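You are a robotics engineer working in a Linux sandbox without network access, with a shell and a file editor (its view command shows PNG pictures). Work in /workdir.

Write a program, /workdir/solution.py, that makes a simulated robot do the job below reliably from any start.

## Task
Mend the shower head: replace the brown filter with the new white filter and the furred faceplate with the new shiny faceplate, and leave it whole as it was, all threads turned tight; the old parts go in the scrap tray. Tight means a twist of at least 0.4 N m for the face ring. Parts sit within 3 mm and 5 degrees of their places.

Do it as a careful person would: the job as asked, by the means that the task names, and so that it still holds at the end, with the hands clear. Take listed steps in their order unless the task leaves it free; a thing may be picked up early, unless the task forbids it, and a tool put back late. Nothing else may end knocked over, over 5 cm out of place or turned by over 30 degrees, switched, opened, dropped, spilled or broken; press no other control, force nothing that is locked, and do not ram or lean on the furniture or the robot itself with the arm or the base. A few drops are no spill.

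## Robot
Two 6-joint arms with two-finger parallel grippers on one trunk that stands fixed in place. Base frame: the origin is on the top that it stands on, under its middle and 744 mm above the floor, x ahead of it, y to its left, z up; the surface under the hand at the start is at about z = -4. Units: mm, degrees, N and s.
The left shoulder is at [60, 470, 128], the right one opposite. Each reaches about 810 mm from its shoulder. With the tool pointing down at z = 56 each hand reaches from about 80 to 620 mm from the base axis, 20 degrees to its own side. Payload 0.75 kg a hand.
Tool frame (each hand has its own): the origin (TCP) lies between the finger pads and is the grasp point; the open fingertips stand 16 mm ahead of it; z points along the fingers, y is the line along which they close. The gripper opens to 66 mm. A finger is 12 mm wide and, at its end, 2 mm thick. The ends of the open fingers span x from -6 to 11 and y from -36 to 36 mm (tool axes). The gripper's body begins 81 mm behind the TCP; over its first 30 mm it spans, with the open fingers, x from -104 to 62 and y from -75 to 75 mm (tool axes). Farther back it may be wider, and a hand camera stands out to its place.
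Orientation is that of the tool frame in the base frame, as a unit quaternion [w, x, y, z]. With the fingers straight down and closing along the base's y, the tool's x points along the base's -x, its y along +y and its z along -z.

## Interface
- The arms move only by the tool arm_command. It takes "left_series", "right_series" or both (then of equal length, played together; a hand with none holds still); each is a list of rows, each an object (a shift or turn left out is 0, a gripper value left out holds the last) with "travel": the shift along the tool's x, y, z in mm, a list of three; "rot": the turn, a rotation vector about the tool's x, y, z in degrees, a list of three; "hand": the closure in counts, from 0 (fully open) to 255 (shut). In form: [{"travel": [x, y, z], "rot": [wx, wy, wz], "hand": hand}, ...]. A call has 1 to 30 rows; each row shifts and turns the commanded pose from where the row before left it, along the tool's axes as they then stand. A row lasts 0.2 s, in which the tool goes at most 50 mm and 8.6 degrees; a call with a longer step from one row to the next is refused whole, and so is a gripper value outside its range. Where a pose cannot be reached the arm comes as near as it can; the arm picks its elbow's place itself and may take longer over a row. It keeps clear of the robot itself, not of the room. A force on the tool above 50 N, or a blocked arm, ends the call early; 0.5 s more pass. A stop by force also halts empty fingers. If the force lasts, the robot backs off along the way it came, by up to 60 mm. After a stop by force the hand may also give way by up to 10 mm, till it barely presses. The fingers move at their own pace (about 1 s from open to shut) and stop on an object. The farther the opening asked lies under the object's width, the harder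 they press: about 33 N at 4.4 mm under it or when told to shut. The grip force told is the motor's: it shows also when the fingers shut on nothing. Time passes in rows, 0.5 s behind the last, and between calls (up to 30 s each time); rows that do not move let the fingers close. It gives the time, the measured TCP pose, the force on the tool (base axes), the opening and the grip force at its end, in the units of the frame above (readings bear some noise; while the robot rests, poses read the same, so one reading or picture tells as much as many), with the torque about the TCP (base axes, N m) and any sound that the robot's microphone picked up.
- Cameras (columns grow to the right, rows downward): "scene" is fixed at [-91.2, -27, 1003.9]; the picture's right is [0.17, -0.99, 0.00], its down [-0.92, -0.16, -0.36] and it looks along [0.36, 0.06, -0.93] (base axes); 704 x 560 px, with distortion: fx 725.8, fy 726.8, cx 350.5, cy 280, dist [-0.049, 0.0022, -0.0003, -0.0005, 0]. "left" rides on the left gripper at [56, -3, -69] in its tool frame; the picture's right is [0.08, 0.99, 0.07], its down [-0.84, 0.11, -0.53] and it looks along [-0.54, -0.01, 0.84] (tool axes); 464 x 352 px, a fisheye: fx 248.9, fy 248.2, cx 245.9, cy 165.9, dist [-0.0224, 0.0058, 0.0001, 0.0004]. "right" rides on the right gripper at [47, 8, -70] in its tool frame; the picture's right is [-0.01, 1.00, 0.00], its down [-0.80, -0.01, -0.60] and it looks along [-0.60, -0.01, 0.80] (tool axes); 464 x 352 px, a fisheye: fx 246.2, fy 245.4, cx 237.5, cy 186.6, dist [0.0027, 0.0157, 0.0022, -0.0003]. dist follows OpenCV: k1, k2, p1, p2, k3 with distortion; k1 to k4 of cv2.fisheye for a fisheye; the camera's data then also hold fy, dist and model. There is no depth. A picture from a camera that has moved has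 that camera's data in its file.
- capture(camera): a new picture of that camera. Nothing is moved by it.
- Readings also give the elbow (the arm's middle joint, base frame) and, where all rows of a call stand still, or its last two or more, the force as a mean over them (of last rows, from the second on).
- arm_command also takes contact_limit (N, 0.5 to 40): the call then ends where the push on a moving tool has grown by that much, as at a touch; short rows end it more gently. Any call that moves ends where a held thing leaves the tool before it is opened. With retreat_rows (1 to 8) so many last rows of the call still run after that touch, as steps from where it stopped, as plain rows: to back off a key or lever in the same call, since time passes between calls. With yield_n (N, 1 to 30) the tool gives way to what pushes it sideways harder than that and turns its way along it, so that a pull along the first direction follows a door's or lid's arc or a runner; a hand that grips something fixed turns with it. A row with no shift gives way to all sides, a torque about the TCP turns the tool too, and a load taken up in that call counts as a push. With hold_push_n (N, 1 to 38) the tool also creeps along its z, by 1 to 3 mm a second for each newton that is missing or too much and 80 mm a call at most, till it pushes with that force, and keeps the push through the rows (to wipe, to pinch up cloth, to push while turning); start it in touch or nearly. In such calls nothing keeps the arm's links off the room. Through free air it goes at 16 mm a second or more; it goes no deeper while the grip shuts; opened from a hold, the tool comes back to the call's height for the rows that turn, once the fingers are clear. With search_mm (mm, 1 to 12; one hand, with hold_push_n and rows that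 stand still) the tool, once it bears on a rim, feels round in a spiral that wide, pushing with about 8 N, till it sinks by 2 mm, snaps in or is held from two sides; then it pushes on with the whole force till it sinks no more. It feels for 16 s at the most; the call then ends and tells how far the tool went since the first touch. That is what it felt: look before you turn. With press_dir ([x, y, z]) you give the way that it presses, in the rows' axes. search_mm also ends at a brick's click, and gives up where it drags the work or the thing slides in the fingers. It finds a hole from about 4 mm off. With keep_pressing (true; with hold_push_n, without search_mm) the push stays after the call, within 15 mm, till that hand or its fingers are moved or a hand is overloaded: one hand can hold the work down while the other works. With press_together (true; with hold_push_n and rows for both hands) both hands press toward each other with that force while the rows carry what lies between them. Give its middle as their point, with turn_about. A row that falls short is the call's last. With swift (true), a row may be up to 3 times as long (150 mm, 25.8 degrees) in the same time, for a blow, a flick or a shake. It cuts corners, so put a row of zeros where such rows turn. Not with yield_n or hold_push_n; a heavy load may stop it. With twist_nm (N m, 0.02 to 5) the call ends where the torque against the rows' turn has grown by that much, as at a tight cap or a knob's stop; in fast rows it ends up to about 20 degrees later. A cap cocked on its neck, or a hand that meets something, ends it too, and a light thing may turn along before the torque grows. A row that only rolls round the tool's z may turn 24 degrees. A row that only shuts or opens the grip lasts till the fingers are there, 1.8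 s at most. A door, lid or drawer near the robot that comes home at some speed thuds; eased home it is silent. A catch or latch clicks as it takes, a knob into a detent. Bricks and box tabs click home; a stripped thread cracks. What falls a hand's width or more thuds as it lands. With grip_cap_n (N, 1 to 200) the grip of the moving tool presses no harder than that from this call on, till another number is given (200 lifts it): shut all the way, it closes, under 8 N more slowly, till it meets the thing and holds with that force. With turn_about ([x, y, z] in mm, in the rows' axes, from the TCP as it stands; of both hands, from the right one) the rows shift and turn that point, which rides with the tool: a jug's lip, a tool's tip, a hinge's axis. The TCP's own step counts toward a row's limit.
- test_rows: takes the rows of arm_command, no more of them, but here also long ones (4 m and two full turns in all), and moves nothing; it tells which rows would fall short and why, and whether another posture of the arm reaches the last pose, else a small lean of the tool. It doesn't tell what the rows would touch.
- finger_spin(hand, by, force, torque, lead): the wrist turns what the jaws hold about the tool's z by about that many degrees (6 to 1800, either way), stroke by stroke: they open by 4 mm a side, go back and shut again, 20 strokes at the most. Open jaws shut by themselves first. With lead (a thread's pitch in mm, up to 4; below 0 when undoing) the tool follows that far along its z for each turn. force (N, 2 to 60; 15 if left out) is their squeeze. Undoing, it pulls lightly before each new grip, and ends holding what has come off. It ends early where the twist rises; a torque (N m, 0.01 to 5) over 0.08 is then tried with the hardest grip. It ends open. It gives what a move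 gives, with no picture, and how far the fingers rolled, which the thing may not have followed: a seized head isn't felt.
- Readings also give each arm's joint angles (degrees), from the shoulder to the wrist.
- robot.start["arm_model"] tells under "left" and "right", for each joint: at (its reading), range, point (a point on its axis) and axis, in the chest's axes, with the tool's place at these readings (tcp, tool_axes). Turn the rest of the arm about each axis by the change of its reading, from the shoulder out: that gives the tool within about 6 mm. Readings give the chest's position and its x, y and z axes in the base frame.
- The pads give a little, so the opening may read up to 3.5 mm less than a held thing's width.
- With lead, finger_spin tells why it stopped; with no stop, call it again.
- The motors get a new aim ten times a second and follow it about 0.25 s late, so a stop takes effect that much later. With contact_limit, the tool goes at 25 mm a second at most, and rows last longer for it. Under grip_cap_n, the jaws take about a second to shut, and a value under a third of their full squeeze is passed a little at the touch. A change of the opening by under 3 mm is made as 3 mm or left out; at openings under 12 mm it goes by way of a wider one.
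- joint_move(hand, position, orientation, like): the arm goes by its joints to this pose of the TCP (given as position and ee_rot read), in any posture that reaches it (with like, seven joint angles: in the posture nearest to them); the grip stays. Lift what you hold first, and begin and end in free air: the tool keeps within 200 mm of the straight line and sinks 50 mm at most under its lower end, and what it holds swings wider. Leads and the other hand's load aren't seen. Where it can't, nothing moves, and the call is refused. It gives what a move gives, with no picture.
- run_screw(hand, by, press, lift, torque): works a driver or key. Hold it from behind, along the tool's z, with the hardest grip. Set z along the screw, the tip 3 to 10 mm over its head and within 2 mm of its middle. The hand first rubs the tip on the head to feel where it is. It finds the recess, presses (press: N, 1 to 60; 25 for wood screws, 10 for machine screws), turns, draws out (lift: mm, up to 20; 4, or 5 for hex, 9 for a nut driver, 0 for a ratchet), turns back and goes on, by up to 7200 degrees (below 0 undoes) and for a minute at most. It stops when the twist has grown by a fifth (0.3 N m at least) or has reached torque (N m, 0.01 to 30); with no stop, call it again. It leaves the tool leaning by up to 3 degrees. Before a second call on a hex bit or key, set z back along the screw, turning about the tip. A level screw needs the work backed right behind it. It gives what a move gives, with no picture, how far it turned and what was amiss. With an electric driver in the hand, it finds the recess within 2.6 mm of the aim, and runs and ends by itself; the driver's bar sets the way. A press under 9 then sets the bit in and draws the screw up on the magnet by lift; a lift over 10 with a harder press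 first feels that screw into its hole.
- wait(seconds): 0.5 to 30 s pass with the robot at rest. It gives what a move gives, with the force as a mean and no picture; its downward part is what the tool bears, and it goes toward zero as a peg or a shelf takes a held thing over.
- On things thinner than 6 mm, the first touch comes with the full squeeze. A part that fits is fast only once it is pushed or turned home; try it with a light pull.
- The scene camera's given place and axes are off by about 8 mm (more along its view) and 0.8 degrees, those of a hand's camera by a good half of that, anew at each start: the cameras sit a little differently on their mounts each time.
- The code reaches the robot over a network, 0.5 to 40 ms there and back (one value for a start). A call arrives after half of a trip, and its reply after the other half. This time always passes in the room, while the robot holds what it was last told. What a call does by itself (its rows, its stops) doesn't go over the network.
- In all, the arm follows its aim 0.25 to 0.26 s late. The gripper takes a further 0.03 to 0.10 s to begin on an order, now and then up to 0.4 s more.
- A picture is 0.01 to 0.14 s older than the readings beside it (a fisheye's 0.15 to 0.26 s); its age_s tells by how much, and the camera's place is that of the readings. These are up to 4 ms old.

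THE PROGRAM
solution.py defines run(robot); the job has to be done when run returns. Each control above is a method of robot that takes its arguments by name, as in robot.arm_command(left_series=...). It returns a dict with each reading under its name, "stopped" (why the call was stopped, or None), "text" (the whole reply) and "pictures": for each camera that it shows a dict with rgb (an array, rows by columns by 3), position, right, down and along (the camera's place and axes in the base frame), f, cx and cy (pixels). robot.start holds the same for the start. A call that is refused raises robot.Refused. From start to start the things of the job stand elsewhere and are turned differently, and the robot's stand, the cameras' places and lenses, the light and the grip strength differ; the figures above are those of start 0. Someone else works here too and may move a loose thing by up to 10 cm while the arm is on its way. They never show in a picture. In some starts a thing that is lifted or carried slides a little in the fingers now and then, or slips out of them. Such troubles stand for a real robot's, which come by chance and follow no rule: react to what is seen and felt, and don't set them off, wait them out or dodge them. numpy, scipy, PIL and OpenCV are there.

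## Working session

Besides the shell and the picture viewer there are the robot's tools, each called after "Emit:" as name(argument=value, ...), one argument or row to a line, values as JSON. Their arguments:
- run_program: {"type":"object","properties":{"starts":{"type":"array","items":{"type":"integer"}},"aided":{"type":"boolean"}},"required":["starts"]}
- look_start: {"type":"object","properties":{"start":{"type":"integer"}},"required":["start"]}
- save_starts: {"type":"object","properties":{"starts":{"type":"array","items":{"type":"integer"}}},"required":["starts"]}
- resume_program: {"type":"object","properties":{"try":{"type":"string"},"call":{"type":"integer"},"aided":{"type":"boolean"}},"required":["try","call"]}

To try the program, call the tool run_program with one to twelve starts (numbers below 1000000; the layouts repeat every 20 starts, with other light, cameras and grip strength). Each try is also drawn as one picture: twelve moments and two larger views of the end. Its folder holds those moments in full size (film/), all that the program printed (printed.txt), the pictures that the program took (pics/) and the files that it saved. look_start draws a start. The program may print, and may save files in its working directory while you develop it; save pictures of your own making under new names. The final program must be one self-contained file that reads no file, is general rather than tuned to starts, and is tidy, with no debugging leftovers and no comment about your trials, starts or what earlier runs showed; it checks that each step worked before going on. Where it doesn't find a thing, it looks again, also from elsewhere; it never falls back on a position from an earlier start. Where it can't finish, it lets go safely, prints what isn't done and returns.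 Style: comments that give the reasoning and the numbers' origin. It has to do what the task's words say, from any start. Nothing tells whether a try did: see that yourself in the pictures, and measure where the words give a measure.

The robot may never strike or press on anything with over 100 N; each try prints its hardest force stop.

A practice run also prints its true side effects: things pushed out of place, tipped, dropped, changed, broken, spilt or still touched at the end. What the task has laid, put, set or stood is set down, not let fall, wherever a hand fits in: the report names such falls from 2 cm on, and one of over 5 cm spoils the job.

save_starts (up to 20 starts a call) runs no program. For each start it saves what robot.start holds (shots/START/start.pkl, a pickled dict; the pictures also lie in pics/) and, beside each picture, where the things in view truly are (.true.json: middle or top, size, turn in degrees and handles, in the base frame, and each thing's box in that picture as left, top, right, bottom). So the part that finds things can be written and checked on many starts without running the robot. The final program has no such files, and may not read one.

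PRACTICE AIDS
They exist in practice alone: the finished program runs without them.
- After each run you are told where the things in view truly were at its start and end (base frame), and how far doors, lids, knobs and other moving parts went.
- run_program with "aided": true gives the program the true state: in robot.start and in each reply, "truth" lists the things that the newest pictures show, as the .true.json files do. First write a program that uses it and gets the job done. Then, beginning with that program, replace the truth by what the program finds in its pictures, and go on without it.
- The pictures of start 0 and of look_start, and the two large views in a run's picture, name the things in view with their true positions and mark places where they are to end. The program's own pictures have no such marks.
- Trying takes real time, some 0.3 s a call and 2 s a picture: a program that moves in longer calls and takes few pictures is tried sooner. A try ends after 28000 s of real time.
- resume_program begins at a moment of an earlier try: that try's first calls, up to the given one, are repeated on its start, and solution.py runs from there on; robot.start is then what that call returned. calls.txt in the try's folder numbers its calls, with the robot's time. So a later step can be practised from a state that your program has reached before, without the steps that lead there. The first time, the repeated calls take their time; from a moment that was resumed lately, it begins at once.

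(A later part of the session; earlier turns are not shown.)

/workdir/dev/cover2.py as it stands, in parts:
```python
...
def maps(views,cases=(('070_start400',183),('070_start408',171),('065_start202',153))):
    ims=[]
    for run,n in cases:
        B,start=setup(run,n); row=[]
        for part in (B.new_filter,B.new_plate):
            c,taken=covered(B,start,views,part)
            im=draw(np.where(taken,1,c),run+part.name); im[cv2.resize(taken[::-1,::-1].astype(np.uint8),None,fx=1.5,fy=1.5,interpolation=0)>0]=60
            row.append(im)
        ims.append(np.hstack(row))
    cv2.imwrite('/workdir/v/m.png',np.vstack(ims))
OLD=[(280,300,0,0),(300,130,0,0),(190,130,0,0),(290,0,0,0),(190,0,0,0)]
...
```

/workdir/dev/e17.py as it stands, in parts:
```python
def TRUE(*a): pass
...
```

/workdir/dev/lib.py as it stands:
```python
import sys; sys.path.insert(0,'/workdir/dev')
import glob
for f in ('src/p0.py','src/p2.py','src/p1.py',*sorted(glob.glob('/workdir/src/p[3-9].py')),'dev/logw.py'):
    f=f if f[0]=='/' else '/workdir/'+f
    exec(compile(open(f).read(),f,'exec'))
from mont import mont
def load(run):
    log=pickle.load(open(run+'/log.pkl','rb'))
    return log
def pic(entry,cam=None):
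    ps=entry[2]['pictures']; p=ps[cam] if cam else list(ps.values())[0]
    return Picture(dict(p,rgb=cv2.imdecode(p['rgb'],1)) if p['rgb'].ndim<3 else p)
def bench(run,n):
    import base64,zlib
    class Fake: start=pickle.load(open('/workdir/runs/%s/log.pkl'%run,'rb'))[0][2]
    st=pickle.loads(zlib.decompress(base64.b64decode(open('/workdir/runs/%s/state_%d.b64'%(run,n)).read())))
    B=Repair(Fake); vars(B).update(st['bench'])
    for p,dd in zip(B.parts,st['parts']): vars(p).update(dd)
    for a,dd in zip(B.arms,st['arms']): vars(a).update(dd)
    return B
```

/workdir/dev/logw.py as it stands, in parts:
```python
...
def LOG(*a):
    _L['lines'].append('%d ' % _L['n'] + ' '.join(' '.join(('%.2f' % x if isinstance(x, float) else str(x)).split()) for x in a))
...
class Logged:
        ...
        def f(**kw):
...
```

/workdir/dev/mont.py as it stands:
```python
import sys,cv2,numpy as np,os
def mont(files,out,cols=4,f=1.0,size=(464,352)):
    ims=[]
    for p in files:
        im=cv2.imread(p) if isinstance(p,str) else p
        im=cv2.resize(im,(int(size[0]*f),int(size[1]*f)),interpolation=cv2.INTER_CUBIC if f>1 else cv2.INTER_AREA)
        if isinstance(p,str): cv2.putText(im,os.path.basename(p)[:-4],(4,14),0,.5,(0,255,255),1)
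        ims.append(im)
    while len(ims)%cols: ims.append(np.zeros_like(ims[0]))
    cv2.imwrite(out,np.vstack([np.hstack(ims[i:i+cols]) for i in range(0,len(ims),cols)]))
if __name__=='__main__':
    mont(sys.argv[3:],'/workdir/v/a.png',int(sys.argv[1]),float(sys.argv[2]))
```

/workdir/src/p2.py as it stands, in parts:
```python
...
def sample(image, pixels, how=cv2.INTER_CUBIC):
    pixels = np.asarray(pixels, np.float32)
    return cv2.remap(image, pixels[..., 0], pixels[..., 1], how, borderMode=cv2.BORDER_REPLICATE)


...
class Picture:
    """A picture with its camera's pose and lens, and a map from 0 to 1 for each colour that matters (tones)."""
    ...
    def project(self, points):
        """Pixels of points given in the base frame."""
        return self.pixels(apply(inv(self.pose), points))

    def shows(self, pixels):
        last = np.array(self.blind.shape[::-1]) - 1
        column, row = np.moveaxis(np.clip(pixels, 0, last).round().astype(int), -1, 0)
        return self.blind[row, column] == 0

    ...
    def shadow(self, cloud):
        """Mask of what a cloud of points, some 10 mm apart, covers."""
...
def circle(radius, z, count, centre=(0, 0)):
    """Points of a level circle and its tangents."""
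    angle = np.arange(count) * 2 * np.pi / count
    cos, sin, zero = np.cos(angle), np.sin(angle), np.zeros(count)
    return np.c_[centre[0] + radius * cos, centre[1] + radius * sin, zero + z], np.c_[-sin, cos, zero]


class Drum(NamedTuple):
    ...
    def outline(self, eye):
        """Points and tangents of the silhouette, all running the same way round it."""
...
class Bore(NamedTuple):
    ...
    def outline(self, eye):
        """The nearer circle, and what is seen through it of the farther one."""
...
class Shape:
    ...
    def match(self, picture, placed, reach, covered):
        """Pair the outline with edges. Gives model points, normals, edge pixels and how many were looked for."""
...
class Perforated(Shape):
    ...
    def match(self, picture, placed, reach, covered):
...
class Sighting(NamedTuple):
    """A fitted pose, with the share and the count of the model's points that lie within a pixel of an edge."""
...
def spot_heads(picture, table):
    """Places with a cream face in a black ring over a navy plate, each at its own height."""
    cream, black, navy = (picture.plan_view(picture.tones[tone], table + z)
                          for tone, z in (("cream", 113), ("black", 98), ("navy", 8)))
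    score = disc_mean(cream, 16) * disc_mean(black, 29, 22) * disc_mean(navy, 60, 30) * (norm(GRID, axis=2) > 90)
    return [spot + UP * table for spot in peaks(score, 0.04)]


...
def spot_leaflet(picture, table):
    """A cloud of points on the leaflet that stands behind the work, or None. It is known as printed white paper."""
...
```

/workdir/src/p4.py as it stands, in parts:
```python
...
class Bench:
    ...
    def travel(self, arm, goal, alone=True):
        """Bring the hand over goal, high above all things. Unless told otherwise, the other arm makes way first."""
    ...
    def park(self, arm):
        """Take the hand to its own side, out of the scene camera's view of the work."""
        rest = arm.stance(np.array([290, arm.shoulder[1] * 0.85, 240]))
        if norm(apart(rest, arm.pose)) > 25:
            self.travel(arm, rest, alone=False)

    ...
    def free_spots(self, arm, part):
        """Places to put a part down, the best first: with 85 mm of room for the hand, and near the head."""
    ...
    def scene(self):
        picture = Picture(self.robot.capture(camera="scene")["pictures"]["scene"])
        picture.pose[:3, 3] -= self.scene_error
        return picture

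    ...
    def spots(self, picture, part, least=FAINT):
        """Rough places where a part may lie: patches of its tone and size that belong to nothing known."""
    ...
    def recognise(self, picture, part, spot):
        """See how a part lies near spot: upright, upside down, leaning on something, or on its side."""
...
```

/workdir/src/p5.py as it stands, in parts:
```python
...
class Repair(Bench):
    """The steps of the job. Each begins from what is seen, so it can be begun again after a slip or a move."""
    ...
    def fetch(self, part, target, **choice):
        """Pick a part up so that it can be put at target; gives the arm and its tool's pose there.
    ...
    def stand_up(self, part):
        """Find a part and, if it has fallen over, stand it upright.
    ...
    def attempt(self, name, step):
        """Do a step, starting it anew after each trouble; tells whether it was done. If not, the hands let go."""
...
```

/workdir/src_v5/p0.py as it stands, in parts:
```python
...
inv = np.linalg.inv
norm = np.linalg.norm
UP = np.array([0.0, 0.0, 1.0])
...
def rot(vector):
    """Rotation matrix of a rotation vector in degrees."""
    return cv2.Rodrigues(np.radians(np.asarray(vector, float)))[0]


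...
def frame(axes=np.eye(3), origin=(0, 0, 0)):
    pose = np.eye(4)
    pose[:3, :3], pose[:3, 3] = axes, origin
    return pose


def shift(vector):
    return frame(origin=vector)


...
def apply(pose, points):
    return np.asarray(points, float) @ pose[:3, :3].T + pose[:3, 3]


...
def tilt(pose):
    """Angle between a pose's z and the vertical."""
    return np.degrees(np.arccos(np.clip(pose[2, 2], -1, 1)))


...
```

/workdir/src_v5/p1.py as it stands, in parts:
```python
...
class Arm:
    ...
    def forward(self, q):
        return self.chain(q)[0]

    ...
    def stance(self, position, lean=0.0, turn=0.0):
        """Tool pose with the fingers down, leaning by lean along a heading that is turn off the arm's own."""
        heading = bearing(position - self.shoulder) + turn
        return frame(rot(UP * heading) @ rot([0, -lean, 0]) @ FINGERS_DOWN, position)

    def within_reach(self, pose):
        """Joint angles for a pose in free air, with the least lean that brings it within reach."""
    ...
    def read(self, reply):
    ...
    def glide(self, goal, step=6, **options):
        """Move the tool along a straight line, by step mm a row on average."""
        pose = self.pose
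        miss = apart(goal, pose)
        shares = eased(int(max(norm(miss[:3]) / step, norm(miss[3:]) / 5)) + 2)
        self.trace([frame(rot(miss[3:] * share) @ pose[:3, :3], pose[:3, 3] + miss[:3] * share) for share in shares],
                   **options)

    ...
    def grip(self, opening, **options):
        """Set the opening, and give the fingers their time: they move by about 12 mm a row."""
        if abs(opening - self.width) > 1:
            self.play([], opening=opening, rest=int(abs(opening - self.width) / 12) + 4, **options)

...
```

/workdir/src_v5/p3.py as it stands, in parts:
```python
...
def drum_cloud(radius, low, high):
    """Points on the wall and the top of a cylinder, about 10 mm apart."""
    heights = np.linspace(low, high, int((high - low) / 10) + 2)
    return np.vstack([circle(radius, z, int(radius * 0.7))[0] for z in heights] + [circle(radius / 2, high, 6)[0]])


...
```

```bash
cd /workdir && cat > dev/t_leaf.py <<'EOF'
exec(open('/workdir/dev/lib.py').read())
seen=set()
for d in sorted(glob.glob('/workdir/runs/0[4-7]*'),reverse=True):
    run=os.path.basename(d); s=int(run.split('start')[1])
    st=sorted(int(f[6:-4]) for f in os.listdir(d) if f.startswith('state_'))
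    if s in seen or len(st)<2 or st[0]: continue
    try: B=bench(run,st[1])
    except Exception as e: continue
    t=[t for t in B.robot.start.get('truth') or [] if t['name']=='leaflet']
    if not t: continue
    seen.add(s); t=t[0]
    L=apply(inv(frame(rot(UP*(t['yaw']+90)),t['centre'])),B.leaflet)
    if not len(L): print(run,'none'); continue
    foot=L[B.leaflet[:,2]<B.leaflet[:,2].min()+1]
    ends=[foot[foot[:,1]*k>(foot[:,1]*k).max()-40][:,0].min()+t['size'][1]/2 for k in (-1,1)]
    print(run,t['centre'],t['yaw'],t['size'],'spare right %.0f left %.0f'%(-L[:,1].min()-t['size'][0]/2,L[:,1].max()-t['size'][0]/2),'front',np.round(ends),flush=True)
EOF
timeout 550 python3 dev/t_leaf.py | sort -t t -k3 -n; cd runs/076_start507; python3 ../../dev/mont.py 3 1.2 $(ls pics/*scene.png | sed -n 4p) fit_0081*.jpg $(ls fit_0123*.jpg fit_0232*.jpg ../076_start502/fit_0194*.jpg ../076_start518/fit_0114*.jpg)
```

```text
052_start0 [515.0, -61.0, 124.0] -92.0 [406.0, 186.0, 257.0] spare right -3 left 7 front [6. 1.]
051_start1 [435.0, -48.0, 123.0] -90.0 [420.0, 193.0, 265.0] spare right -0 left 8 front [ 9. 14.]
051_start2 [428.0, -43.0, 124.0] -99.0 [417.0, 191.0, 263.0] spare right 0 left 33 front [1. 3.]
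047_start3 [514.0, -49.0, 130.0] -93.0 [413.0, 189.0, 261.0] spare right 5 left 9 front [1. 9.]
052_start4 [583.0, 70.0, 134.0] -88.0 [450.0, 206.0, 284.0] spare right 12 left 4 front [ 3. -2.]
052_start5 [472.0, 68.0, 137.0] -74.0 [444.0, 203.0, 280.0] spare right 52 left 77 front [ 10. 120.]
052_start6 [476.0, -71.0, 128.0] -91.0 [427.0, 196.0, 270.0] spare right -6 left 20 front [20. 25.]
052_start7 [425.0, -73.0, 134.0] -86.0 [436.0, 200.0, 276.0] spare right 15 left -3 front [2. 6.]
052_start8 [496.0, -155.0, 120.0] -93.0 [398.0, 183.0, 252.0] spare right -5 left 10 front [ 7. -1.]
040_start10 [547.0, -30.0, 126.0] -103.0 [419.0, 192.0, 265.0] spare right 3 left 47 front [8. 2.]
047_start12 [503.0, -134.0, 122.0] -94.0 [417.0, 191.0, 263.0] spare right -12 left 25 front [17. 12.]
040_start100 [515.0, -61.0, 124.0] -92.0 [406.0, 186.0, 257.0] spare right 7 left 3 front [2. 6.]
042_start101 [435.0, -48.0, 123.0] -90.0 [420.0, 193.0, 265.0] spare right -6 left 23 front [20. 21.]
042_start102 [428.0, -43.0, 124.0] -99.0 [417.0, 191.0, 263.0] spare right 226 left 23 front [277.  17.]
065_start103 [514.0, -50.0, 130.0] -93.0 [413.0, 189.0, 261.0] spare right 17 left 13 front [ 3. -4.]
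042_start104 [583.0, 70.0, 134.0] -88.0 [450.0, 206.0, 284.0] spare right -148 left 97 front [12. 77.]
042_start105 [472.0, 68.0, 137.0] -74.0 [444.0, 203.0, 280.0] spare right 59 left 6 front [7. 6.]
040_start106 [476.0, -71.0, 128.0] -91.0 [427.0, 196.0, 270.0] spare right -8 left 28 front [ 5. 17.]
040_start107 [425.0, -73.0, 134.0] -86.0 [436.0, 200.0, 276.0] spare right 16 left 4 front [ 9. 10.]
065_start108 [496.0, -155.0, 120.0] -93.0 [398.0, 183.0, 252.0] spare right 34 left 11 front [9. 2.]
040_start109 [502.0, 122.0, 128.0] -103.0 [407.0, 187.0, 257.0] spare right -9 left 63 front [20. 17.]
040_start111 [503.0, 33.0, 140.0] -63.0 [452.0, 207.0, 285.0] spare right 10 left -14 front [22. 24.]
065_start112 [503.0, -134.0, 122.0] -94.0 [417.0, 191.0, 263.0] spare right 53 left -10 front [17. 17.]
042_start113 [470.0, 53.0, 121.0] -88.0 [398.0, 182.0, 251.0] spare right 6 left 4 front [ 3. -3.]
043_start114 [425.0, -16.0, 115.0] -94.0 [391.0, 179.0, 247.0] spare right 5 left 12 front [ 1. -1.]
043_start115 [541.0, -31.0, 128.0] -86.0 [419.0, 192.0, 265.0] spare right 19 left -2 front [ 8. 10.]
043_start116 [548.0, 8.0, 132.0] -92.0 [441.0, 202.0, 278.0] spare right 95 left -54 front [105.  15.]
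065_start117 [513.0, 190.0, 139.0] -82.0 [454.0, 208.0, 287.0] spare right 11 left 25 front [4. 4.]
042_start118 [490.0, 44.0, 133.0] -92.0 [441.0, 202.0, 279.0] spare right -1 left 2 front [8. 4.]
042_start119 [634.0, -6.0, 131.0] -85.0 [431.0, 197.0, 272.0] spare right -80 left -1 front [15.  4.]
065_start202 [428.0, -42.0, 124.0] -99.0 [417.0, 191.0, 263.0] spare right 22 left 4 front [-4.  3.]
065_start205 [472.0, 68.0, 137.0] -74.0 [444.0, 203.0, 280.0] spare right 54 left 2 front [8. 8.]
064_start217 [513.0, 190.0, 139.0] -82.0 [454.0, 208.0, 287.0] spare right -12 left 32 front [16.  8.]
068_start301 [435.0, -48.0, 123.0] -90.0 [420.0, 193.0, 265.0] spare right 15 left 19 front [2. 9.]
068_start304 [583.0, 70.0, 134.0] -88.0 [450.0, 206.0, 284.0] spare right -5 left 52 front [19.  3.]
068_start317 [513.0, 190.0, 139.0] -82.0 [454.0, 208.0, 287.0] spare right 28 left -8 front [ 8. 15.]
068_start318 [490.0, 44.0, 133.0] -92.0 [441.0, 202.0, 279.0] spare right -3 left 46 front [15.  7.]
070_start400 [515.0, -61.0, 124.0] -92.0 [406.0, 186.0, 257.0] spare right 18 left 19 front [8. 1.]
070_start405 [472.0, 68.0, 137.0] -74.0 [444.0, 203.0, 280.0] spare right 51 left -18 front [-6.  9.]
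070_start408 [496.0, -155.0, 120.0] -93.0 [398.0, 183.0, 252.0] spare right 14 left 8 front [0. 0.]
070_start411 [503.0, 33.0, 140.0] -63.0 [452.0, 207.0, 285.0] spare right 25 left 7 front [0. 8.]
070_start412 [503.0, -134.0, 122.0] -94.0 [417.0, 191.0, 263.0] spare right 20 left 16 front [ 4. 12.]
070_start413 [470.0, 53.0, 121.0] -88.0 [398.0, 182.0, 251.0] spare right 18 left 17 front [9. 2.]
070_start414 [425.0, -16.0, 115.0] -94.0 [391.0, 179.0, 247.0] spare right 9 left 20 front [-4. -4.]
070_start417 [513.0, 190.0, 139.0] -82.0 [454.0, 208.0, 287.0] spare right 17 left 9 front [7. 7.]
070_start418 [490.0, 44.0, 133.0] -92.0 [441.0, 202.0, 279.0] spare right 9 left 24 front [14.  6.]
070_start419 [634.0, -5.0, 131.0] -84.0 [431.0, 197.0, 272.0] spare right -40 left 59 front [4. 4.]
074_start502 [428.0, -42.0, 124.0] -99.0 [417.0, 191.0, 263.0] spare right 40 left -7 front [9. 9.]
074_start507 [425.0, -73.0, 134.0] -86.0 [436.0, 200.0, 276.0] spare right -71 left 49 front [20. 14.]
```

View /workdir/v/a.png

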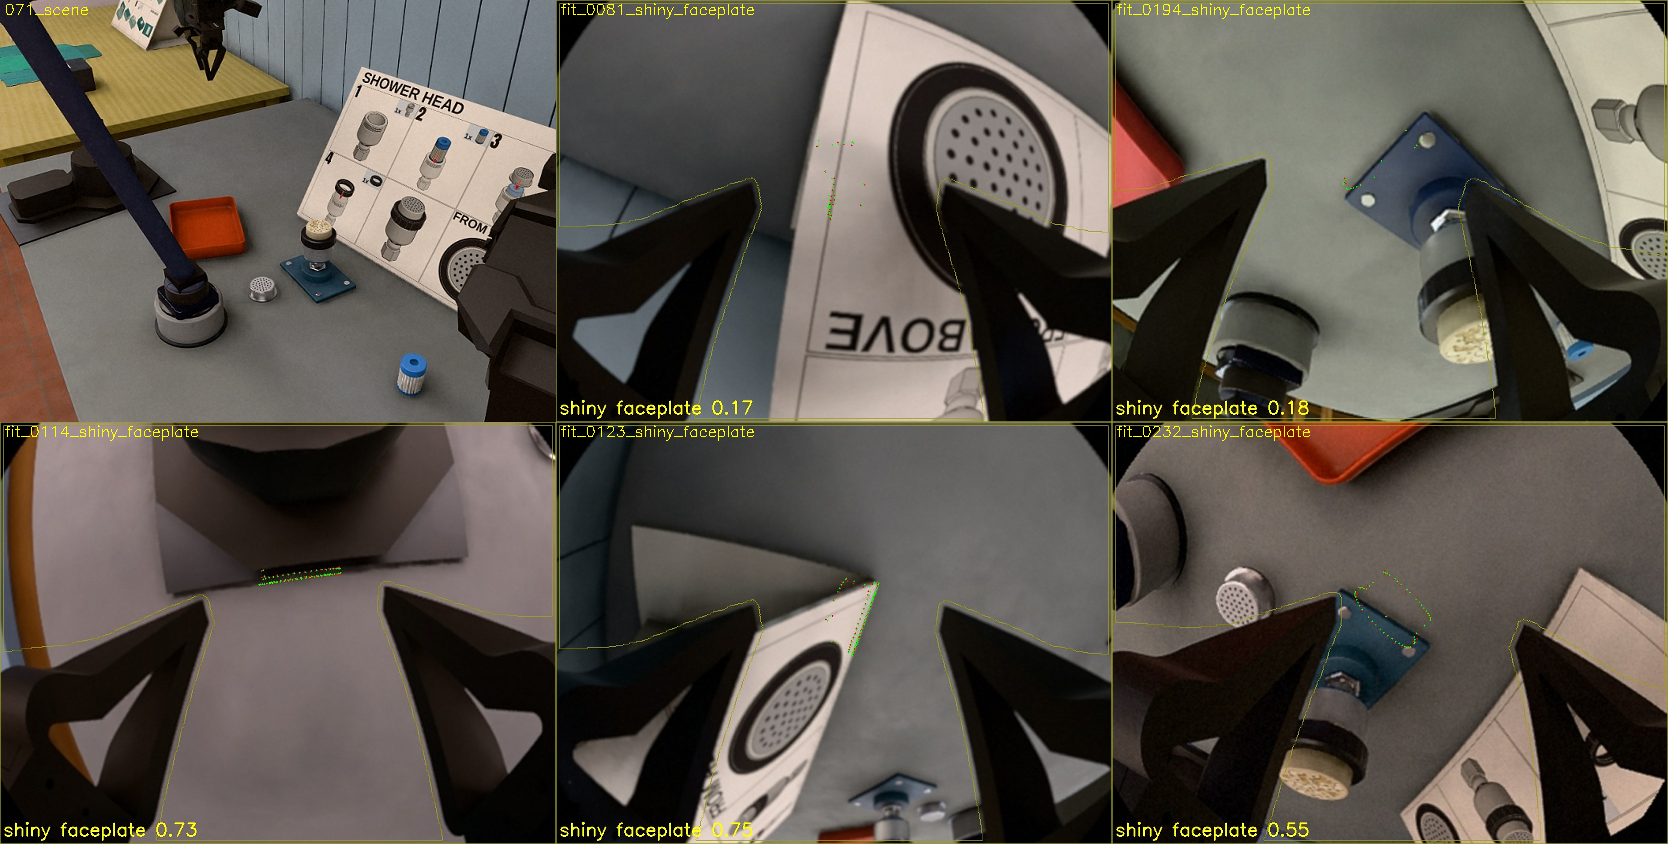

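```bash
cd /workdir && sed -n '/^class Shape/,/^# ======== Rough/p' src/p2.py; cat dev/rectest.py; cat dev/t_ly.py
```

```text
class Shape:
    """A thing made of pieces. It counts as seen where the share `enough` of its outline meets edges."""

    def __init__(self, *pieces, enough=0.5):
        self.pieces, self.enough = pieces, enough
        self.height = max(piece.high for piece in pieces)

    def under(self, other, height):
        """This shape with another one on it."""
        return Shape(*self.pieces, *(piece.raised(height) for piece in other.pieces if isinstance(piece, Drum)))

    def hides(self, points, eye):
        return np.any([piece.hides(points, eye, 1.5) for piece in self.pieces], axis=0)

    def outline(self, eye):
        """Points, tangents and tones of what shows of the pieces' outlines."""
        found = []
        for piece in self.pieces:
            if piece.tone:
                points, tangents = piece.outline(eye)
                hidden = np.zeros(len(points), bool)
                for other in self.pieces:
                    if other is not piece and not isinstance(piece, Bore):
                        hidden |= other.hides(points, eye, 1.0 if isinstance(piece, Slab) else -0.1)
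                    # In front of a piece of the same tone there is no edge to be seen either.
                    if other.tone == piece.tone and isinstance(piece, Drum) and other.high == piece.low:
                        hidden |= other.hides(points, 2 * points - eye, -0.1)
                found.append((points[~hidden], tangents[~hidden], np.full((~hidden).sum(), piece.tone)))
        return [np.concatenate(column) for column in zip(*found)]

    def match(self, picture, placed, reach, covered):
        """Pair the outline with edges. Gives model points, normals, edge pixels and how many were looked for."""
        points, tangents, tones = self.outline(apply(inv(placed), picture.pose[:3, 3]))
        pixels = picture.project(apply(placed, points))
        along = unit(picture.project(apply(placed, points + 0.1 * tangents)) - pixels)
        keep = picture.shows(pixels) & ~covered(apply(placed, points))
        if not keep.any():
            return points[:0], pixels[:0], pixels[:0], 0
        normals = along[keep] @ [[0, 1], [-1, 0]]
        targets, found = picture.edges(pixels[keep], normals, tones[keep], reach)
        return points[keep][found], normals[found], targets[found], keep.sum()


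class Fingers(Shape):
    """The fingertips, in the tool's frame."""

    height = 0

    def __init__(self, width):
        self.width = width

    def outline(self, eye):
        points, tangents = [], []
        for side in (-1, 1):
            for (a, b), count in zip((FINGER_EDGES + [0, self.width / 2, 0]) * [1, side, 1], (16, 8, 16)):
                points += [a + share * (b - a) for share in np.linspace(0.12, 0.88, count)]
                tangents += [side * unit(b - a)] * count
        return np.array(points), np.array(tangents), np.full(len(points), "black")


class Perforated(Shape):
    """The shiny faceplate. Its outline mirrors the room, so the holes are used whenever they face up."""

    # 37 holes: one in the middle, and rings of 6, 12 and 18 that lie 4.95 mm apart.
    HOLES = np.vstack([circle(4.95 * ring, 20, max(1, 6 * ring))[0] for ring in range(4)])

    def match(self, picture, placed, reach, covered):
        if placed[2, 2] < 0.5:
            return super().match(picture, placed, reach, covered)
        holes = self.HOLES
        pixels = picture.project(apply(placed, holes))
        spacing = norm(pixels[1:7] - pixels[0], axis=1).mean()
        spots = picture.dark_spots(pixels[0], 3.5 * spacing + reach, spacing / 7)
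        if len(spots) < 10:
            return holes[:0], pixels[:0], pixels[:0], 0
        # Try each spot as the middle hole, in each turn of the pattern, which repeats after 60 degrees.
        tree, best = cKDTree(spots), -1
        slides = np.vstack([[0, 0], spots[norm(spots - pixels[0], axis=1) < 1.5 * reach] - pixels[0]])
        for turn in range(0, 60, 2):
            turned = self.HOLES @ rot(UP * turn).T
            tried = picture.project(apply(placed, turned)) + slides[:, None]
            scores = np.exp(-(4 * tree.query(tried)[0] / spacing) ** 2).sum(1)
            if scores.max() > best:
                best, holes, pixels = scores.max(), turned, tried[scores.argmax()]
        shown = picture.shows(pixels) & ~covered(apply(placed, holes))
        distance, nearest = tree.query(pixels)
        found = shown & (distance < 0.4 * spacing)
        # A hole fixes both column and row, so it counts as two edges.
        return (np.repeat(holes[found], 2, 0), np.tile(np.eye(2), (found.sum(), 1)),
                np.repeat(spots[nearest[found]], 2, 0), 2 * shown.sum())


class Sighting(NamedTuple):
    """A fitted pose, with the share and the count of the model's points that lie within a pixel of an edge."""

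    pose: np.ndarray
    share: float
    count: int

    @property
    def score(self):
        """Points that fit, less half of those that do not."""
        return self.count * (1.5 - 0.5 / max(self.share, 0.1))


def fit(picture, shape, guess, size, spread, reach=8, cover=(), axes=np.eye(3)):
    """Move a shape from guess till its outline lies on the picture's edges.

    spread tells how far off the guess may be: three shifts and three turns, along the given axes. It settles what one
    picture cannot tell. The search for edges narrows from reach to 2 pixels, and stray edges get little weight.
    cover lists shapes, with their poses, that may stand in front.
    """
    pivot, scale = frame(axes, apply(guess, UP * shape.height * size)), np.diag([size, size, size, 1])
    eye = picture.pose[:3, 3]

    def posed(x):
        return pivot @ nudge(x) @ inv(pivot) @ guess

    def covered(points):
        hidden = np.zeros(len(points), bool)
        for other, pose in cover:
            hidden |= other.hides(apply(inv(pose @ scale), points), apply(inv(pose @ scale), eye))
        return hidden

    def misses(x):
        return ((picture.project(apply(posed(x) @ scale, points)) - targets) * normals).sum(1)

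    x, prior = np.zeros(6), np.diag(np.asarray(spread, float) ** -2)
    reaches = [r for r in (30, 20, 13, 8, 5, 3) if r <= reach] + [2, 2]
    for reach in reaches:
        points, normals, targets, expected = shape.match(picture, posed(x) @ scale, reach, covered)
        if len(points) < 8:
            return Sighting(guess, 0.0, 0)
        for softness in (reach / 2, reach / 3, reach / 4, reach / 4):
            miss = misses(x)
            jacobian = np.transpose([(misses(x + 0.01 * e) - miss) / 0.01 for e in np.eye(6)])
            weighted = jacobian.T / (1 + (miss / softness) ** 2) / (reach / 2) ** 2
            x = x - np.linalg.solve(weighted @ jacobian + prior, weighted @ miss + prior @ x)
    count = int((np.abs(misses(x)) < 1).sum())
    DRAW(picture, apply(posed(x) @ scale, points), targets, count / expected, posed(x), size)
    return Sighting(posed(x), count / expected, count)


# The things at size 1, as measured in the hand cameras' pictures; z runs up from each one's underside. They all share
# one scale, which is found in the calibration. The stand has a plate, four screws, a socket and the head's body in it.
STAND = Shape(Slab(39.9, 59.8, 8, "navy"),
              *(Drum(4.58, 8, 11.5, "steel", (x, y)) for x in (-28, 28) for y in (-47.8, 47.8)),
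              Drum(27, 8, 26), Drum(25, 50, 93.65))
RING = Shape(Drum(28.45, 0, 16, "dark"), Bore(25.2, 3, 21.4, 16, "dark"), enough=0.4)
OLD_PLATE = Shape(Drum(24.5, 0, 2.5, "cream"), Drum(20.7, 2.5, 20, "cream"))
NEW_PLATE = Perforated(Drum(24.6, 0, 2.5, "any"), Drum(20.8, 2.5, 20, "any"), Bore(18.5, 0, 0, 1, "any"), enough=0.87)
NEW_FILTER = Shape(Drum(16.55, 0, 3, "blue"), Drum(16.2, 3, 42.3), Drum(16.55, 42.3, 54.3, "blue"))
OLD_FILTER = Shape(Drum(16.7, 0, 54.3, "brown"), enough=0.45)
# Heights over the top: the body's rim, on which the faceplate lies, and the undersides of the seated ring and filter.
RIM, RING_SEAT, FILTER_SEAT = 93.65, 84.55, 53.5
OLD_HEAD = STAND.under(RING, RING_SEAT).under(Shape(Drum(20.8, 6.9, 20, "cream")), RIM)


# ======== Rough search in plan views of the top
exec(open('/workdir/dev/off.py').read())
import os,re; os.chdir('/tmp')
from multiprocessing import Pool
def KEEP(*a): pass
def DRAW(*a): pass
names={'white filter':'new_filter','shiny faceplate':'new_plate','face ring':'ring','brown filter':'old_filter','furred faceplate':'old_plate'}
def job(a):
    run,n0,name,side,data,n,true=a
    B=bench(run,n0); arm=getattr(B,side); part=getattr(B,names[name]); part.pose=None
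    class R:
        @staticmethod
        def capture(camera): return {'pictures':{camera:data}}
    arm.robot=R; arm.width=66
    for a_ in B.arms: a_.load=None
    arm.motors=true[2]
    p=B.look(arm); P=p.pose.copy(); rng=np.random.default_rng(0); out=[]
    for k in range(3):
        p.pose=shift(rng.normal(0,1.5,3)*(k>0))@P; _L['lines']=[]
        rough=np.r_[true[0][:2],B.table]; seen=Sighting(None,0,0)
        for spot in B.spots(p,part)+[rough]:
            if norm(spot-rough)<60 and seen.share<0.7:
                seen=max(seen,B.recognise(p,part,spot),key=lambda s:s.share)
        if seen.pose is None or abs(tilt(seen.pose)-true[1])>9: out.append((k,_L['lines']))
    return run,n,name,true[1],out
jobs=[]
for d in sorted(glob.glob('/workdir/runs/0[456]*')):
    if not os.path.exists(d+'/log.txt'): continue
    t=open(d+'/log.txt').read(); log=None
    if 'calib' not in t: continue
    steps=[int(x) for x in re.findall(r'(\d+) STEP',t)][1:]
    if not steps: continue
    done=set()
    for m in re.finditer(r'candidate (\w+ \w+) .*\n((?:\d+ recognised \1.*\n)+)',t):
      for n in map(int,re.findall(r'^(\d+) ',m.group(2),re.M)):
        if n in done: continue
        done.add(n)
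        log=log or load(d); c=log[n][1]['camera']; p=log[n][2]['pictures'][c]
        tr=[x for x in log[n][2].get('truth') or [] if m.group(1) in x['name'] and 'centre' in x]
        if not tr: continue
        i=n
        while log[i][0]=='capture': i-=1
        n0=max([s for s in steps if s<=n] or steps[:1])
        jobs.append((d.split('/')[-1],n0,m.group(1),c,dict(p,rgb=cv2.imdecode(p['rgb'],1)),n,(np.array(tr[0]['centre']),tr[0]['tilt'],np.array(log[i][2][c+'_joint angles'])[Arm.JOINTS])))
print(len(jobs))
with Pool(os.cpu_count()) as P:
    for run,n,name,t,out in P.imap(job,jobs):
        if out: print(run,n,name,t,len(out),out[:1])
from lib import *
log=load('/workdir/runs/048_start114'); fits=pickle.load(open('/workdir/runs/048_start114/fits.pkl','rb'))
for n,tag,cam,blind,pose,size,share in fits:
    if n not in (25,46): continue
    p=pic(log[n]); p.pose=cam; p.blind=cv2.imdecode(blind,0)
    for sp in ((8,8,.7,.3,.3,10),(8,8,3,.3,.3,10),(8,8,3,2,2,10),(8,8,6,3,3,10)):
        for reach in (5,13):
            s=fit(p,NEW_FILTER,pose,size,sp,reach); print(n,sp,reach,'%.2f'%s.share,s.count,apart(s.pose,pose))
    _L['n']=n; os.chdir('/tmp'); KEEP('x')
mont(['/tmp/fit_0025_x.jpg','/tmp/fit_0046_x.jpg'],'/workdir/v/a.png',2,1.5)
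```

```bash
cd /workdir && cat > dev/lying.py <<'EOF'
exec(open('/workdir/dev/lib.py').read())
import os,re; os.chdir('/tmp')
from multiprocessing import Pool
def KEEP(*a): pass
def DRAW(*a): pass
names={'white filter':'new_filter','shiny faceplate':'new_plate','face ring':'ring','brown filter':'old_filter','furred faceplate':'old_plate'}
def getB(run,n0):
    st=pickle.loads(zlib.decompress(base64.b64decode(open('/workdir/runs/%s/state_%d.b64'%(run,n0)).read())))
    class Fake: start=pickle.load(open('/workdir/shots/0/start.pkl','rb'))
    B=Repair(Fake); vars(B).update(st['bench'])
    for p,dd in zip(B.parts,st['parts']): vars(p).update(dd)
    return B
def job(a):
    run,srun,n0,name,data,n,cam,blind,at,true=a
    B=getB(srun,n0); part=getattr(B,names[name]); part.pose=None
    p=Picture(dict(data,rgb=cv2.imdecode(data['rgb'],1))); p.pose=cam; p.blind=cv2.imdecode(blind,0)
    rough=np.r_[at[:2],B.table]; seen=Sighting(None,0,0)
    for spot in B.spots(p,part)+[rough]:
        if norm(spot-rough)<60 and seen.share<0.7: seen=max(seen,B.recognise(p,part,spot),key=lambda s:s.share)
    return dict(run=run,n=n,name=name,data=data,cam=cam,blind=blind,true=true,seen=tuple(seen),size=B.size)
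if __name__=='__main__':
  jobs=[]
  for d in sorted(glob.glob('/workdir/runs/0[4567]*')):
    if not os.path.exists(d+'/fits.pkl'): continue
    t=open(d+'/log.txt').read(); log=None; run=srun=d.split('/')[-1]
    steps=[int(x) for x in re.findall(r'(\d+) STEP (?!find|survey)',t)]
    if run.startswith('076'):
        srun={'507':'074_start507','502':'074_start502','518':'070_start418','516':'043_start116'}[run[-3:]]
        steps=sorted(int(f[6:-4]) for f in os.listdir('/workdir/runs/'+srun) if f.startswith('state_'))[1:2]
    if not steps: continue
    done=set()
    for m in re.finditer(r'(\d+) recognised (\w+ \w+) .*array\(\[(.*)\]\), (\d+)\)',t):
        n=int(m[1]); name=m[2]; at=np.array(eval(m[3]))
        if int(m[4])<9 or n in done or at[2]>45: continue
        done.add(n); log=log or load(d)
        f=[f for f in pickle.load(open(d+'/fits.pkl','rb')) if f[0]==n]
        if not f or log[n][0]!='capture': continue
        tr=[x for x in log[n][2].get('truth') or [] if name in x['name'] and 'centre' in x]
        true=('T%d'%tr[0]['tilt'] if tr and norm(at[:2]-tr[0]['centre'][:2])<20 else 'F') if log[n][2].get('truth') or run.startswith('076') else '?'
        jobs.append((run,srun,max([s for s in steps if s<=n] or steps[:1]),name,log[n][2]['pictures'][log[n][1]['camera']],n,f[0][2],f[0][3],at,true))
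  print(len(jobs),flush=True)
  with Pool(2) as P: pickle.dump(P.map(job,jobs,1),open('/tmp/lying.pkl','wb'))
EOF
time timeout 570 python3 dev/lying.py
```

```text
35
real	1m45.051s
user	3m25.337s
sys	0m0.878s
```

```bash
cd /workdir && cat > dev/lying2.py <<'EOF'
exec(open('/workdir/dev/lib.py').read())
class Fake: start=pickle.load(open('/workdir/shots/0/start.pkl','rb'))
B=Repair(Fake); ims=[]
for r in sorted(pickle.load(open('/tmp/lying.pkl','rb')),key=lambda r:(r['name'],r['true'])):
    pose,share,count=r['seen']
    if pose is None: print(r['run'],r['n'],r['name'],r['true'],'none'); continue
    part=[p for p in B.parts if p.name==r['name']][0]
    p=Picture(dict(r['data'],rgb=cv2.imdecode(r['data']['rgb'],1))); p.pose=r['cam']; p.blind=cv2.imdecode(r['blind'],0)
    px=p.project(apply(pose,part.cloud*r['size'])); px=(px+px.mean(0))/2*1.0; px=px.mean(0)+(px-px.mean(0))*1.5
    v=sample(p.tones[part.tone],px[p.shows(px)][None])
    placed=pose@np.diag([r['size']]*3+[1])
    pts,tan,_=part.shape.outline(apply(inv(placed),p.pose[:3,3])); uv=p.project(apply(placed,pts))
    pt,nm,tg,ex=part.shape.match(p,placed,2,lambda x:np.zeros(len(x),bool))
    ok=np.abs(((p.project(apply(placed,pt))-tg)*nm).sum(1))<1
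    sv=np.linalg.svd(tg[ok]-tg[ok].mean(0),compute_uv=False)/np.sqrt(ok.sum()); s0=np.linalg.svd(uv-uv.mean(0),compute_uv=False)/np.sqrt(len(uv))
    print(r['run'],r['n'],r['name'],r['true'],'tilt %d share %.2f count %d tone %.2f %.2f spread %.2f'%(tilt(pose),share,count,v.mean(),np.median(v),sv.prod()/s0.prod()))
    im=cv2.resize(cv2.imdecode(r['data']['rgb'],1)[...,::-1].copy(),None,fx=2,fy=2,interpolation=2)
    for a in uv: cv2.circle(im,tuple(int(x) for x in (a+.5)*2),1,(0,255,0),-1)
    im=cv2.getRectSubPix(im,(230,230),tuple(map(float,uv.mean(0)*2))); cv2.putText(im,'%s %s %d'%(r['true'],r['run'][:3],r['n']),(3,14),0,.5,(0,255,255)); ims.append(im)
mont(ims,'/workdir/v/m.png',7,1,(230,230))
EOF
python3 dev/lying2.py
```

```text
052_start0 229 brown filter T90 tilt 87 share 0.76 count 58 tone 0.98 1.00 spread 0.98
052_start0 233 brown filter T90 tilt 90 share 0.71 count 58 tone 1.00 1.00 spread 0.98
052_start0 238 brown filter T90 tilt 90 share 0.54 count 47 tone 0.96 1.00 spread 0.97
052_start7 268 brown filter T90 tilt 90 share 0.76 count 61 tone 0.98 1.00 spread 0.98
052_start7 272 brown filter T90 tilt 89 share 0.76 count 58 tone 0.99 1.00 spread 0.98
052_start7 277 brown filter T90 tilt 88 share 0.71 count 58 tone 0.95 1.00 spread 0.98
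052_start8 246 brown filter T90 tilt 89 share 0.67 count 53 tone 1.00 1.00 spread 1.01
052_start8 250 brown filter T90 tilt 90 share 0.77 count 55 tone 0.99 1.00 spread 0.98
053_start4 9 face ring ? tilt 179 share 0.72 count 121 tone 0.83 1.00 spread 1.03
053_start4 13 face ring ? tilt 179 share 0.70 count 119 tone 0.86 1.00 spread 1.02
076_start507 191 furred faceplate F tilt 95 share 0.60 count 62 tone 0.86 0.86 spread 0.83
052_start4 154 furred faceplate T180 tilt 179 share 0.92 count 60 tone 0.80 0.80 spread 1.02
052_start4 158 furred faceplate T180 tilt 179 share 0.92 count 59 tone 0.84 0.83 spread 1.01
076_start502 173 shiny faceplate F none
076_start502 185 shiny faceplate F none
076_start502 189 shiny faceplate F tilt 95 share 0.48 count 78 tone 0.23 0.18 spread 0.12
076_start502 194 shiny faceplate F tilt 105 share 0.40 count 69 tone 0.43 0.39 spread 0.44
076_start507 81 shiny faceplate F tilt 88 share 0.47 count 77 tone 0.28 0.00 spread 0.70
076_start507 119 shiny faceplate F tilt 93 share 0.44 count 73 tone 0.37 0.00 spread 0.54
076_start507 123 shiny faceplate F tilt 99 share 0.57 count 88 tone 0.31 0.09 spread 0.56
076_start507 128 shiny faceplate F tilt 101 share 0.41 count 27 tone 0.62 0.89 spread 0.88
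076_start507 140 shiny faceplate F tilt 100 share 0.44 count 36 tone 0.26 0.00 spread 0.90
076_start507 144 shiny faceplate F tilt 95 share 0.55 count 86 tone 0.32 0.18 spread 0.59
076_start507 232 shiny faceplate F tilt 179 share 0.55 count 61 tone 0.15 0.00 spread 0.99
076_start507 236 shiny faceplate F tilt 99 share 0.43 count 37 tone 0.06 0.00 spread 1.02
076_start507 241 shiny faceplate F tilt 110 share 0.52 count 44 tone 0.52 0.47 spread 0.64
076_start516 171 shiny faceplate F tilt 101 share 0.57 count 48 tone 0.24 0.01 spread 0.98
076_start516 177 shiny faceplate F tilt 179 share 0.52 count 57 tone 0.25 0.00 spread 1.01
076_start516 183 shiny faceplate F tilt 104 share 0.46 count 41 tone 0.07 0.00 spread 0.92
076_start518 114 shiny faceplate F tilt 92 share 0.54 count 85 tone -0.00 0.00 spread 0.21
064_start202 208 white filter T0 tilt 0 share 0.73 count 43 tone 0.76 1.00 spread 0.95
064_start202 212 white filter T0 tilt 0 share 0.73 count 43 tone 0.65 0.80 spread 0.90
064_start202 246 white filter T0 tilt 0 share 0.74 count 43 tone 0.77 1.00 spread 0.95
052_start5 266 white filter T90 tilt 88 share 0.64 count 36 tone 0.14 0.00 spread 0.96
052_start5 270 white filter T90 tilt 89 share 0.60 count 47 tone 0.33 0.00 spread 0.93
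```

View /workdir/v/m.png

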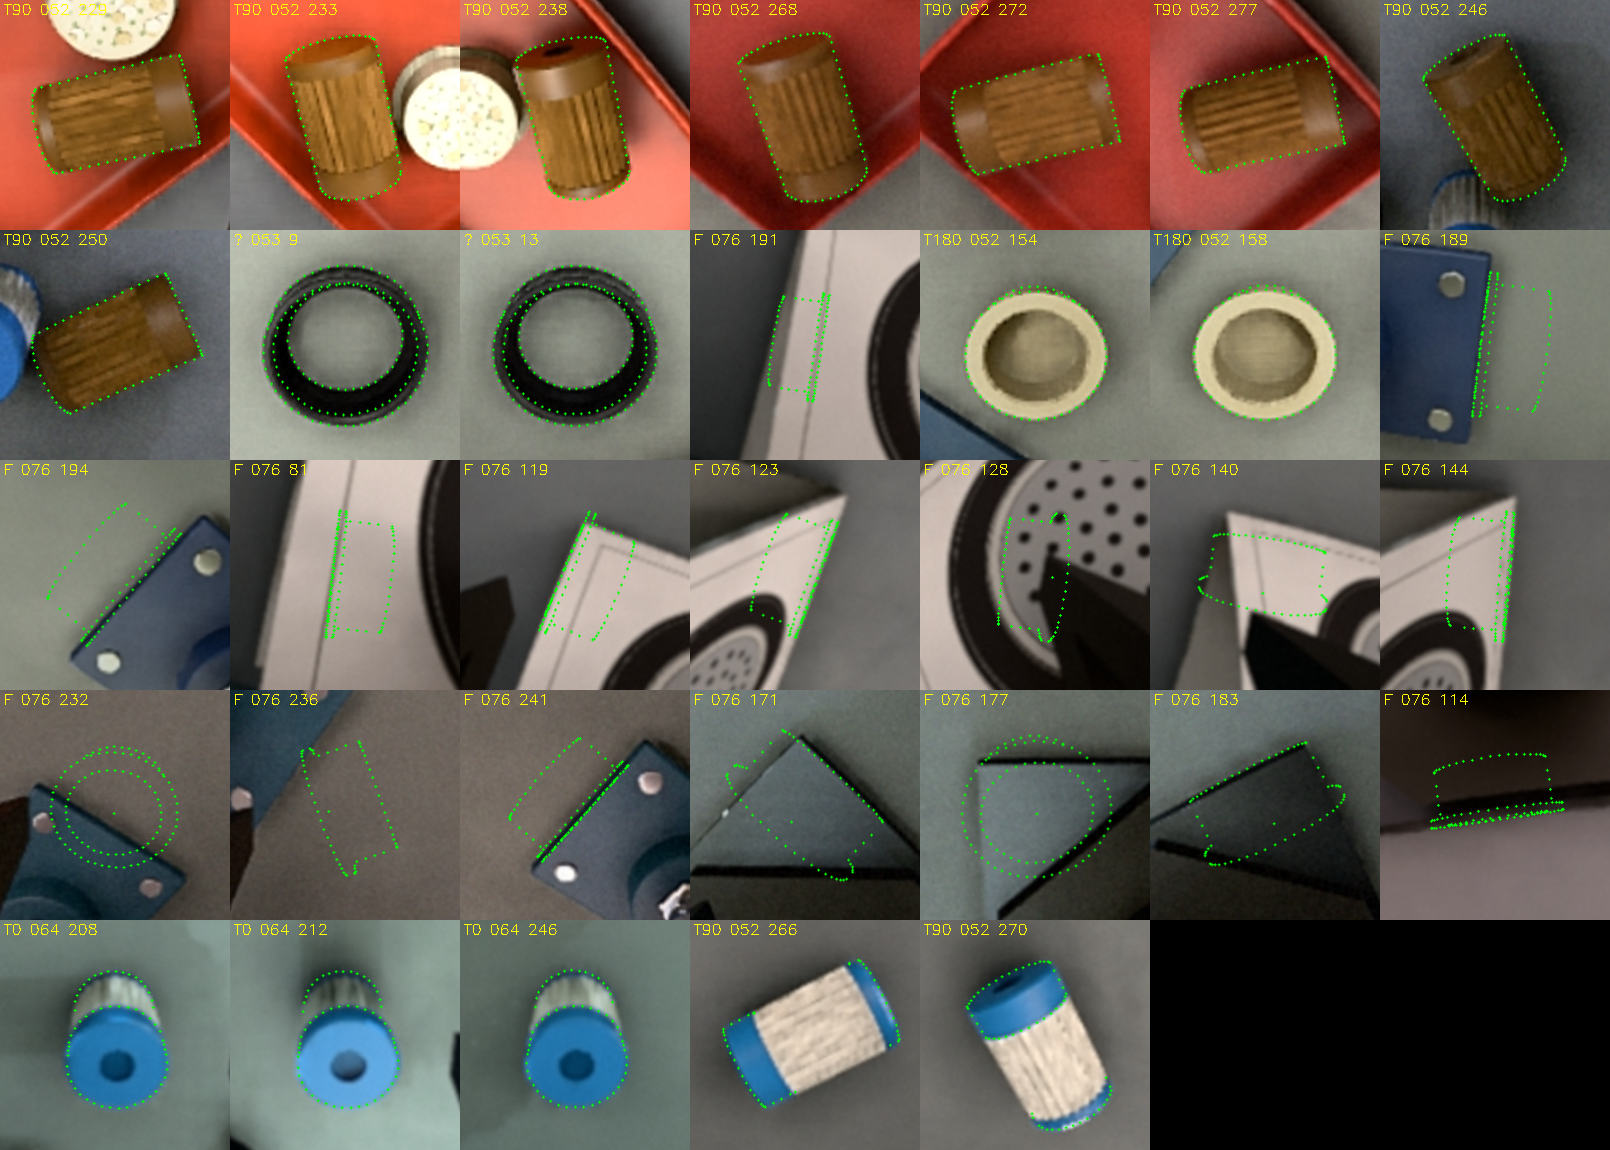

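```bash
cd /workdir && python3 - <<'EOF'
import sys; sys.path.insert(0,'dev'); from doc import Doc
with Doc('src/p2.py') as e:
    e.r('''    foot = across[depth < depth.min() + 40]
    # It is about 400 mm wide. What is not seen of that may be at either end.
    margin = max(10, 400 - np.ptp(foot))
''','''    # Go back along the lines of sight to where they meet the paper. Its lower part gives its ends.
    eye = (picture.pose[:3, 3] - UP * table) @ axes
    back = (depth - depth.min()) / (depth - eye[0] + 0.72 * eye[2])
    foot = (across + back * (eye[1] - across))[back * eye[2] < 100]
    # It is up to 455 mm wide. What is not seen of that, and 15 mm for the camera's error, may be at either end.
    margin = max(15, 470 - np.ptp(foot))
''')
EOF
cat > dev/t_leaf2.py <<'EOF'
exec(open('/workdir/dev/lib.py').read())
import json
T={}
for s in range(20):
    for f in glob.glob(f'/workdir/shots/{s}/pics/*.true.json'):
        j=json.load(open(f))
        for t in (j if isinstance(j,list) else j.get('things') or j.get('truth')): T[s,t['name']]=t
seen=set(); rows=[]
for d in sorted(glob.glob('/workdir/runs/0[4-7]*'),reverse=True):
    s=int(d.split('start')[1]); sc=sorted(glob.glob(d+'/pics/*scene.png'))
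    if s in seen or len(sc)<5 or not 55<int(os.path.basename(sc[2])[:3])<90 or (s%20,'leaflet') not in T: continue
    seen.add(s); f=sc[3][:-4]
    data=json.load(open(f+'.json')); data['rgb']=cv2.imread(f+'.png')[...,::-1]; p=Picture(data)
    t=T[s%20,'leaflet']; table=t['centre'][2]-t['size'][2]/2; head=np.r_[T[s%20,'face ring']['centre'][:2],table]
    for spot in spot_heads(p,table)[:1]:
        if norm(spot-head)<60: p.pose[:3,3]-=spot-head
    p.blind|=p.shadow(drum_cloud(28,0,114)+head); C=spot_leaflet(p,table)
    if C is None: print(s,'none'); continue
    L=apply(inv(frame(rot(UP*(t['yaw']+90)),t['centre'])),C); foot=L[C[:,2]<C[:,2].min()+1]
    F=L[:2*len(L)//60:2]
    rows.append((s,-F[:,1].min()-t['size'][0]/2,F[:,1].max()-t['size'][0]/2,*(F[[0,-1],0]+t['size'][1]/2)))
R=np.array(rows); print(len(R)); print(np.percentile(R[:,1:],[0,5,50,95,100],axis=0).round())
print(R[(R[:,1:3].min(1)<0)|(np.abs(R[:,3:]).max(1)>22)|(R[:,1:3].max(1)>110)].round())
EOF
time timeout 570 python3 dev/t_leaf2.py
cat > dev/e19.py <<'EOF'
def main(robot):
    B = Repair(robot); B.attempt('find the things', B.survey); part = B.new_plate
    for lean in (60, 0, -40, 75, 30, 70):
        def drop():
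            B.stand_up(part)
            spot = np.array([250, -230, B.table]) if norm(B.new_filter.pose[:2, 3] - [250, -230]) > 110 else B.free_spots(B.right, part)[12]
            arm, tool = B.fetch(part, shift(spot), arms=[B.right])
            B.travel(arm, arm.stance(spot + UP * 150, 0, 80))
            arm.glide(arm.forward(arm.within_reach(arm.stance(spot + UP * 150, lean, 80))))
            arm.load = None; arm.grip(66); arm.glide(arm.stance(spot + UP * 170, 0, 80))
        if not B.attempt('drop', drop): break
        B.park(B.right); TRUE('shiny')
        if not B.attempt('stand up', lambda: B.stand_up(part)): break
        B.park(B.right); TRUE('shiny')
    LOG('END')
EOF
./mk.sh dev/e19.py
```

```text
101
[[  2.  -6.  -8.  -6.]
 [ 14.   7.  -4.  -3.]
 [ 43.  42.   7.   5.]
 [ 74. 124.  22.  20.]
 [236. 166.  35.  29.]]
[[507.  10. 124.  22.  12.]
 [509.  47.  75.  29.   1.]
 [419.  38. 131.   4.   4.]
 [319.  37. 132.  10.  -1.]
 [312.  71.  22.  19.  28.]
 [308.  45.  77.  35.  26.]
 [217.  16.  30.  22.   5.]
 [219.  39. 130.   2.   2.]
 [211.  35.  93.  26.  26.]
 [229.  59.  63.  23.   5.]
 [208.  61. 121.  13.   3.]
 [204. 236.  -6.  17.  17.]
 [119.  38. 141.  12.   1.]
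 [104.   4. 166.  12.  12.]
 [111.  30. 108.  -2.  29.]]
undefined STATE restore
undefined START Fake
real	0m34.973s
user	0m34.834s
sys	0m0.346s
```

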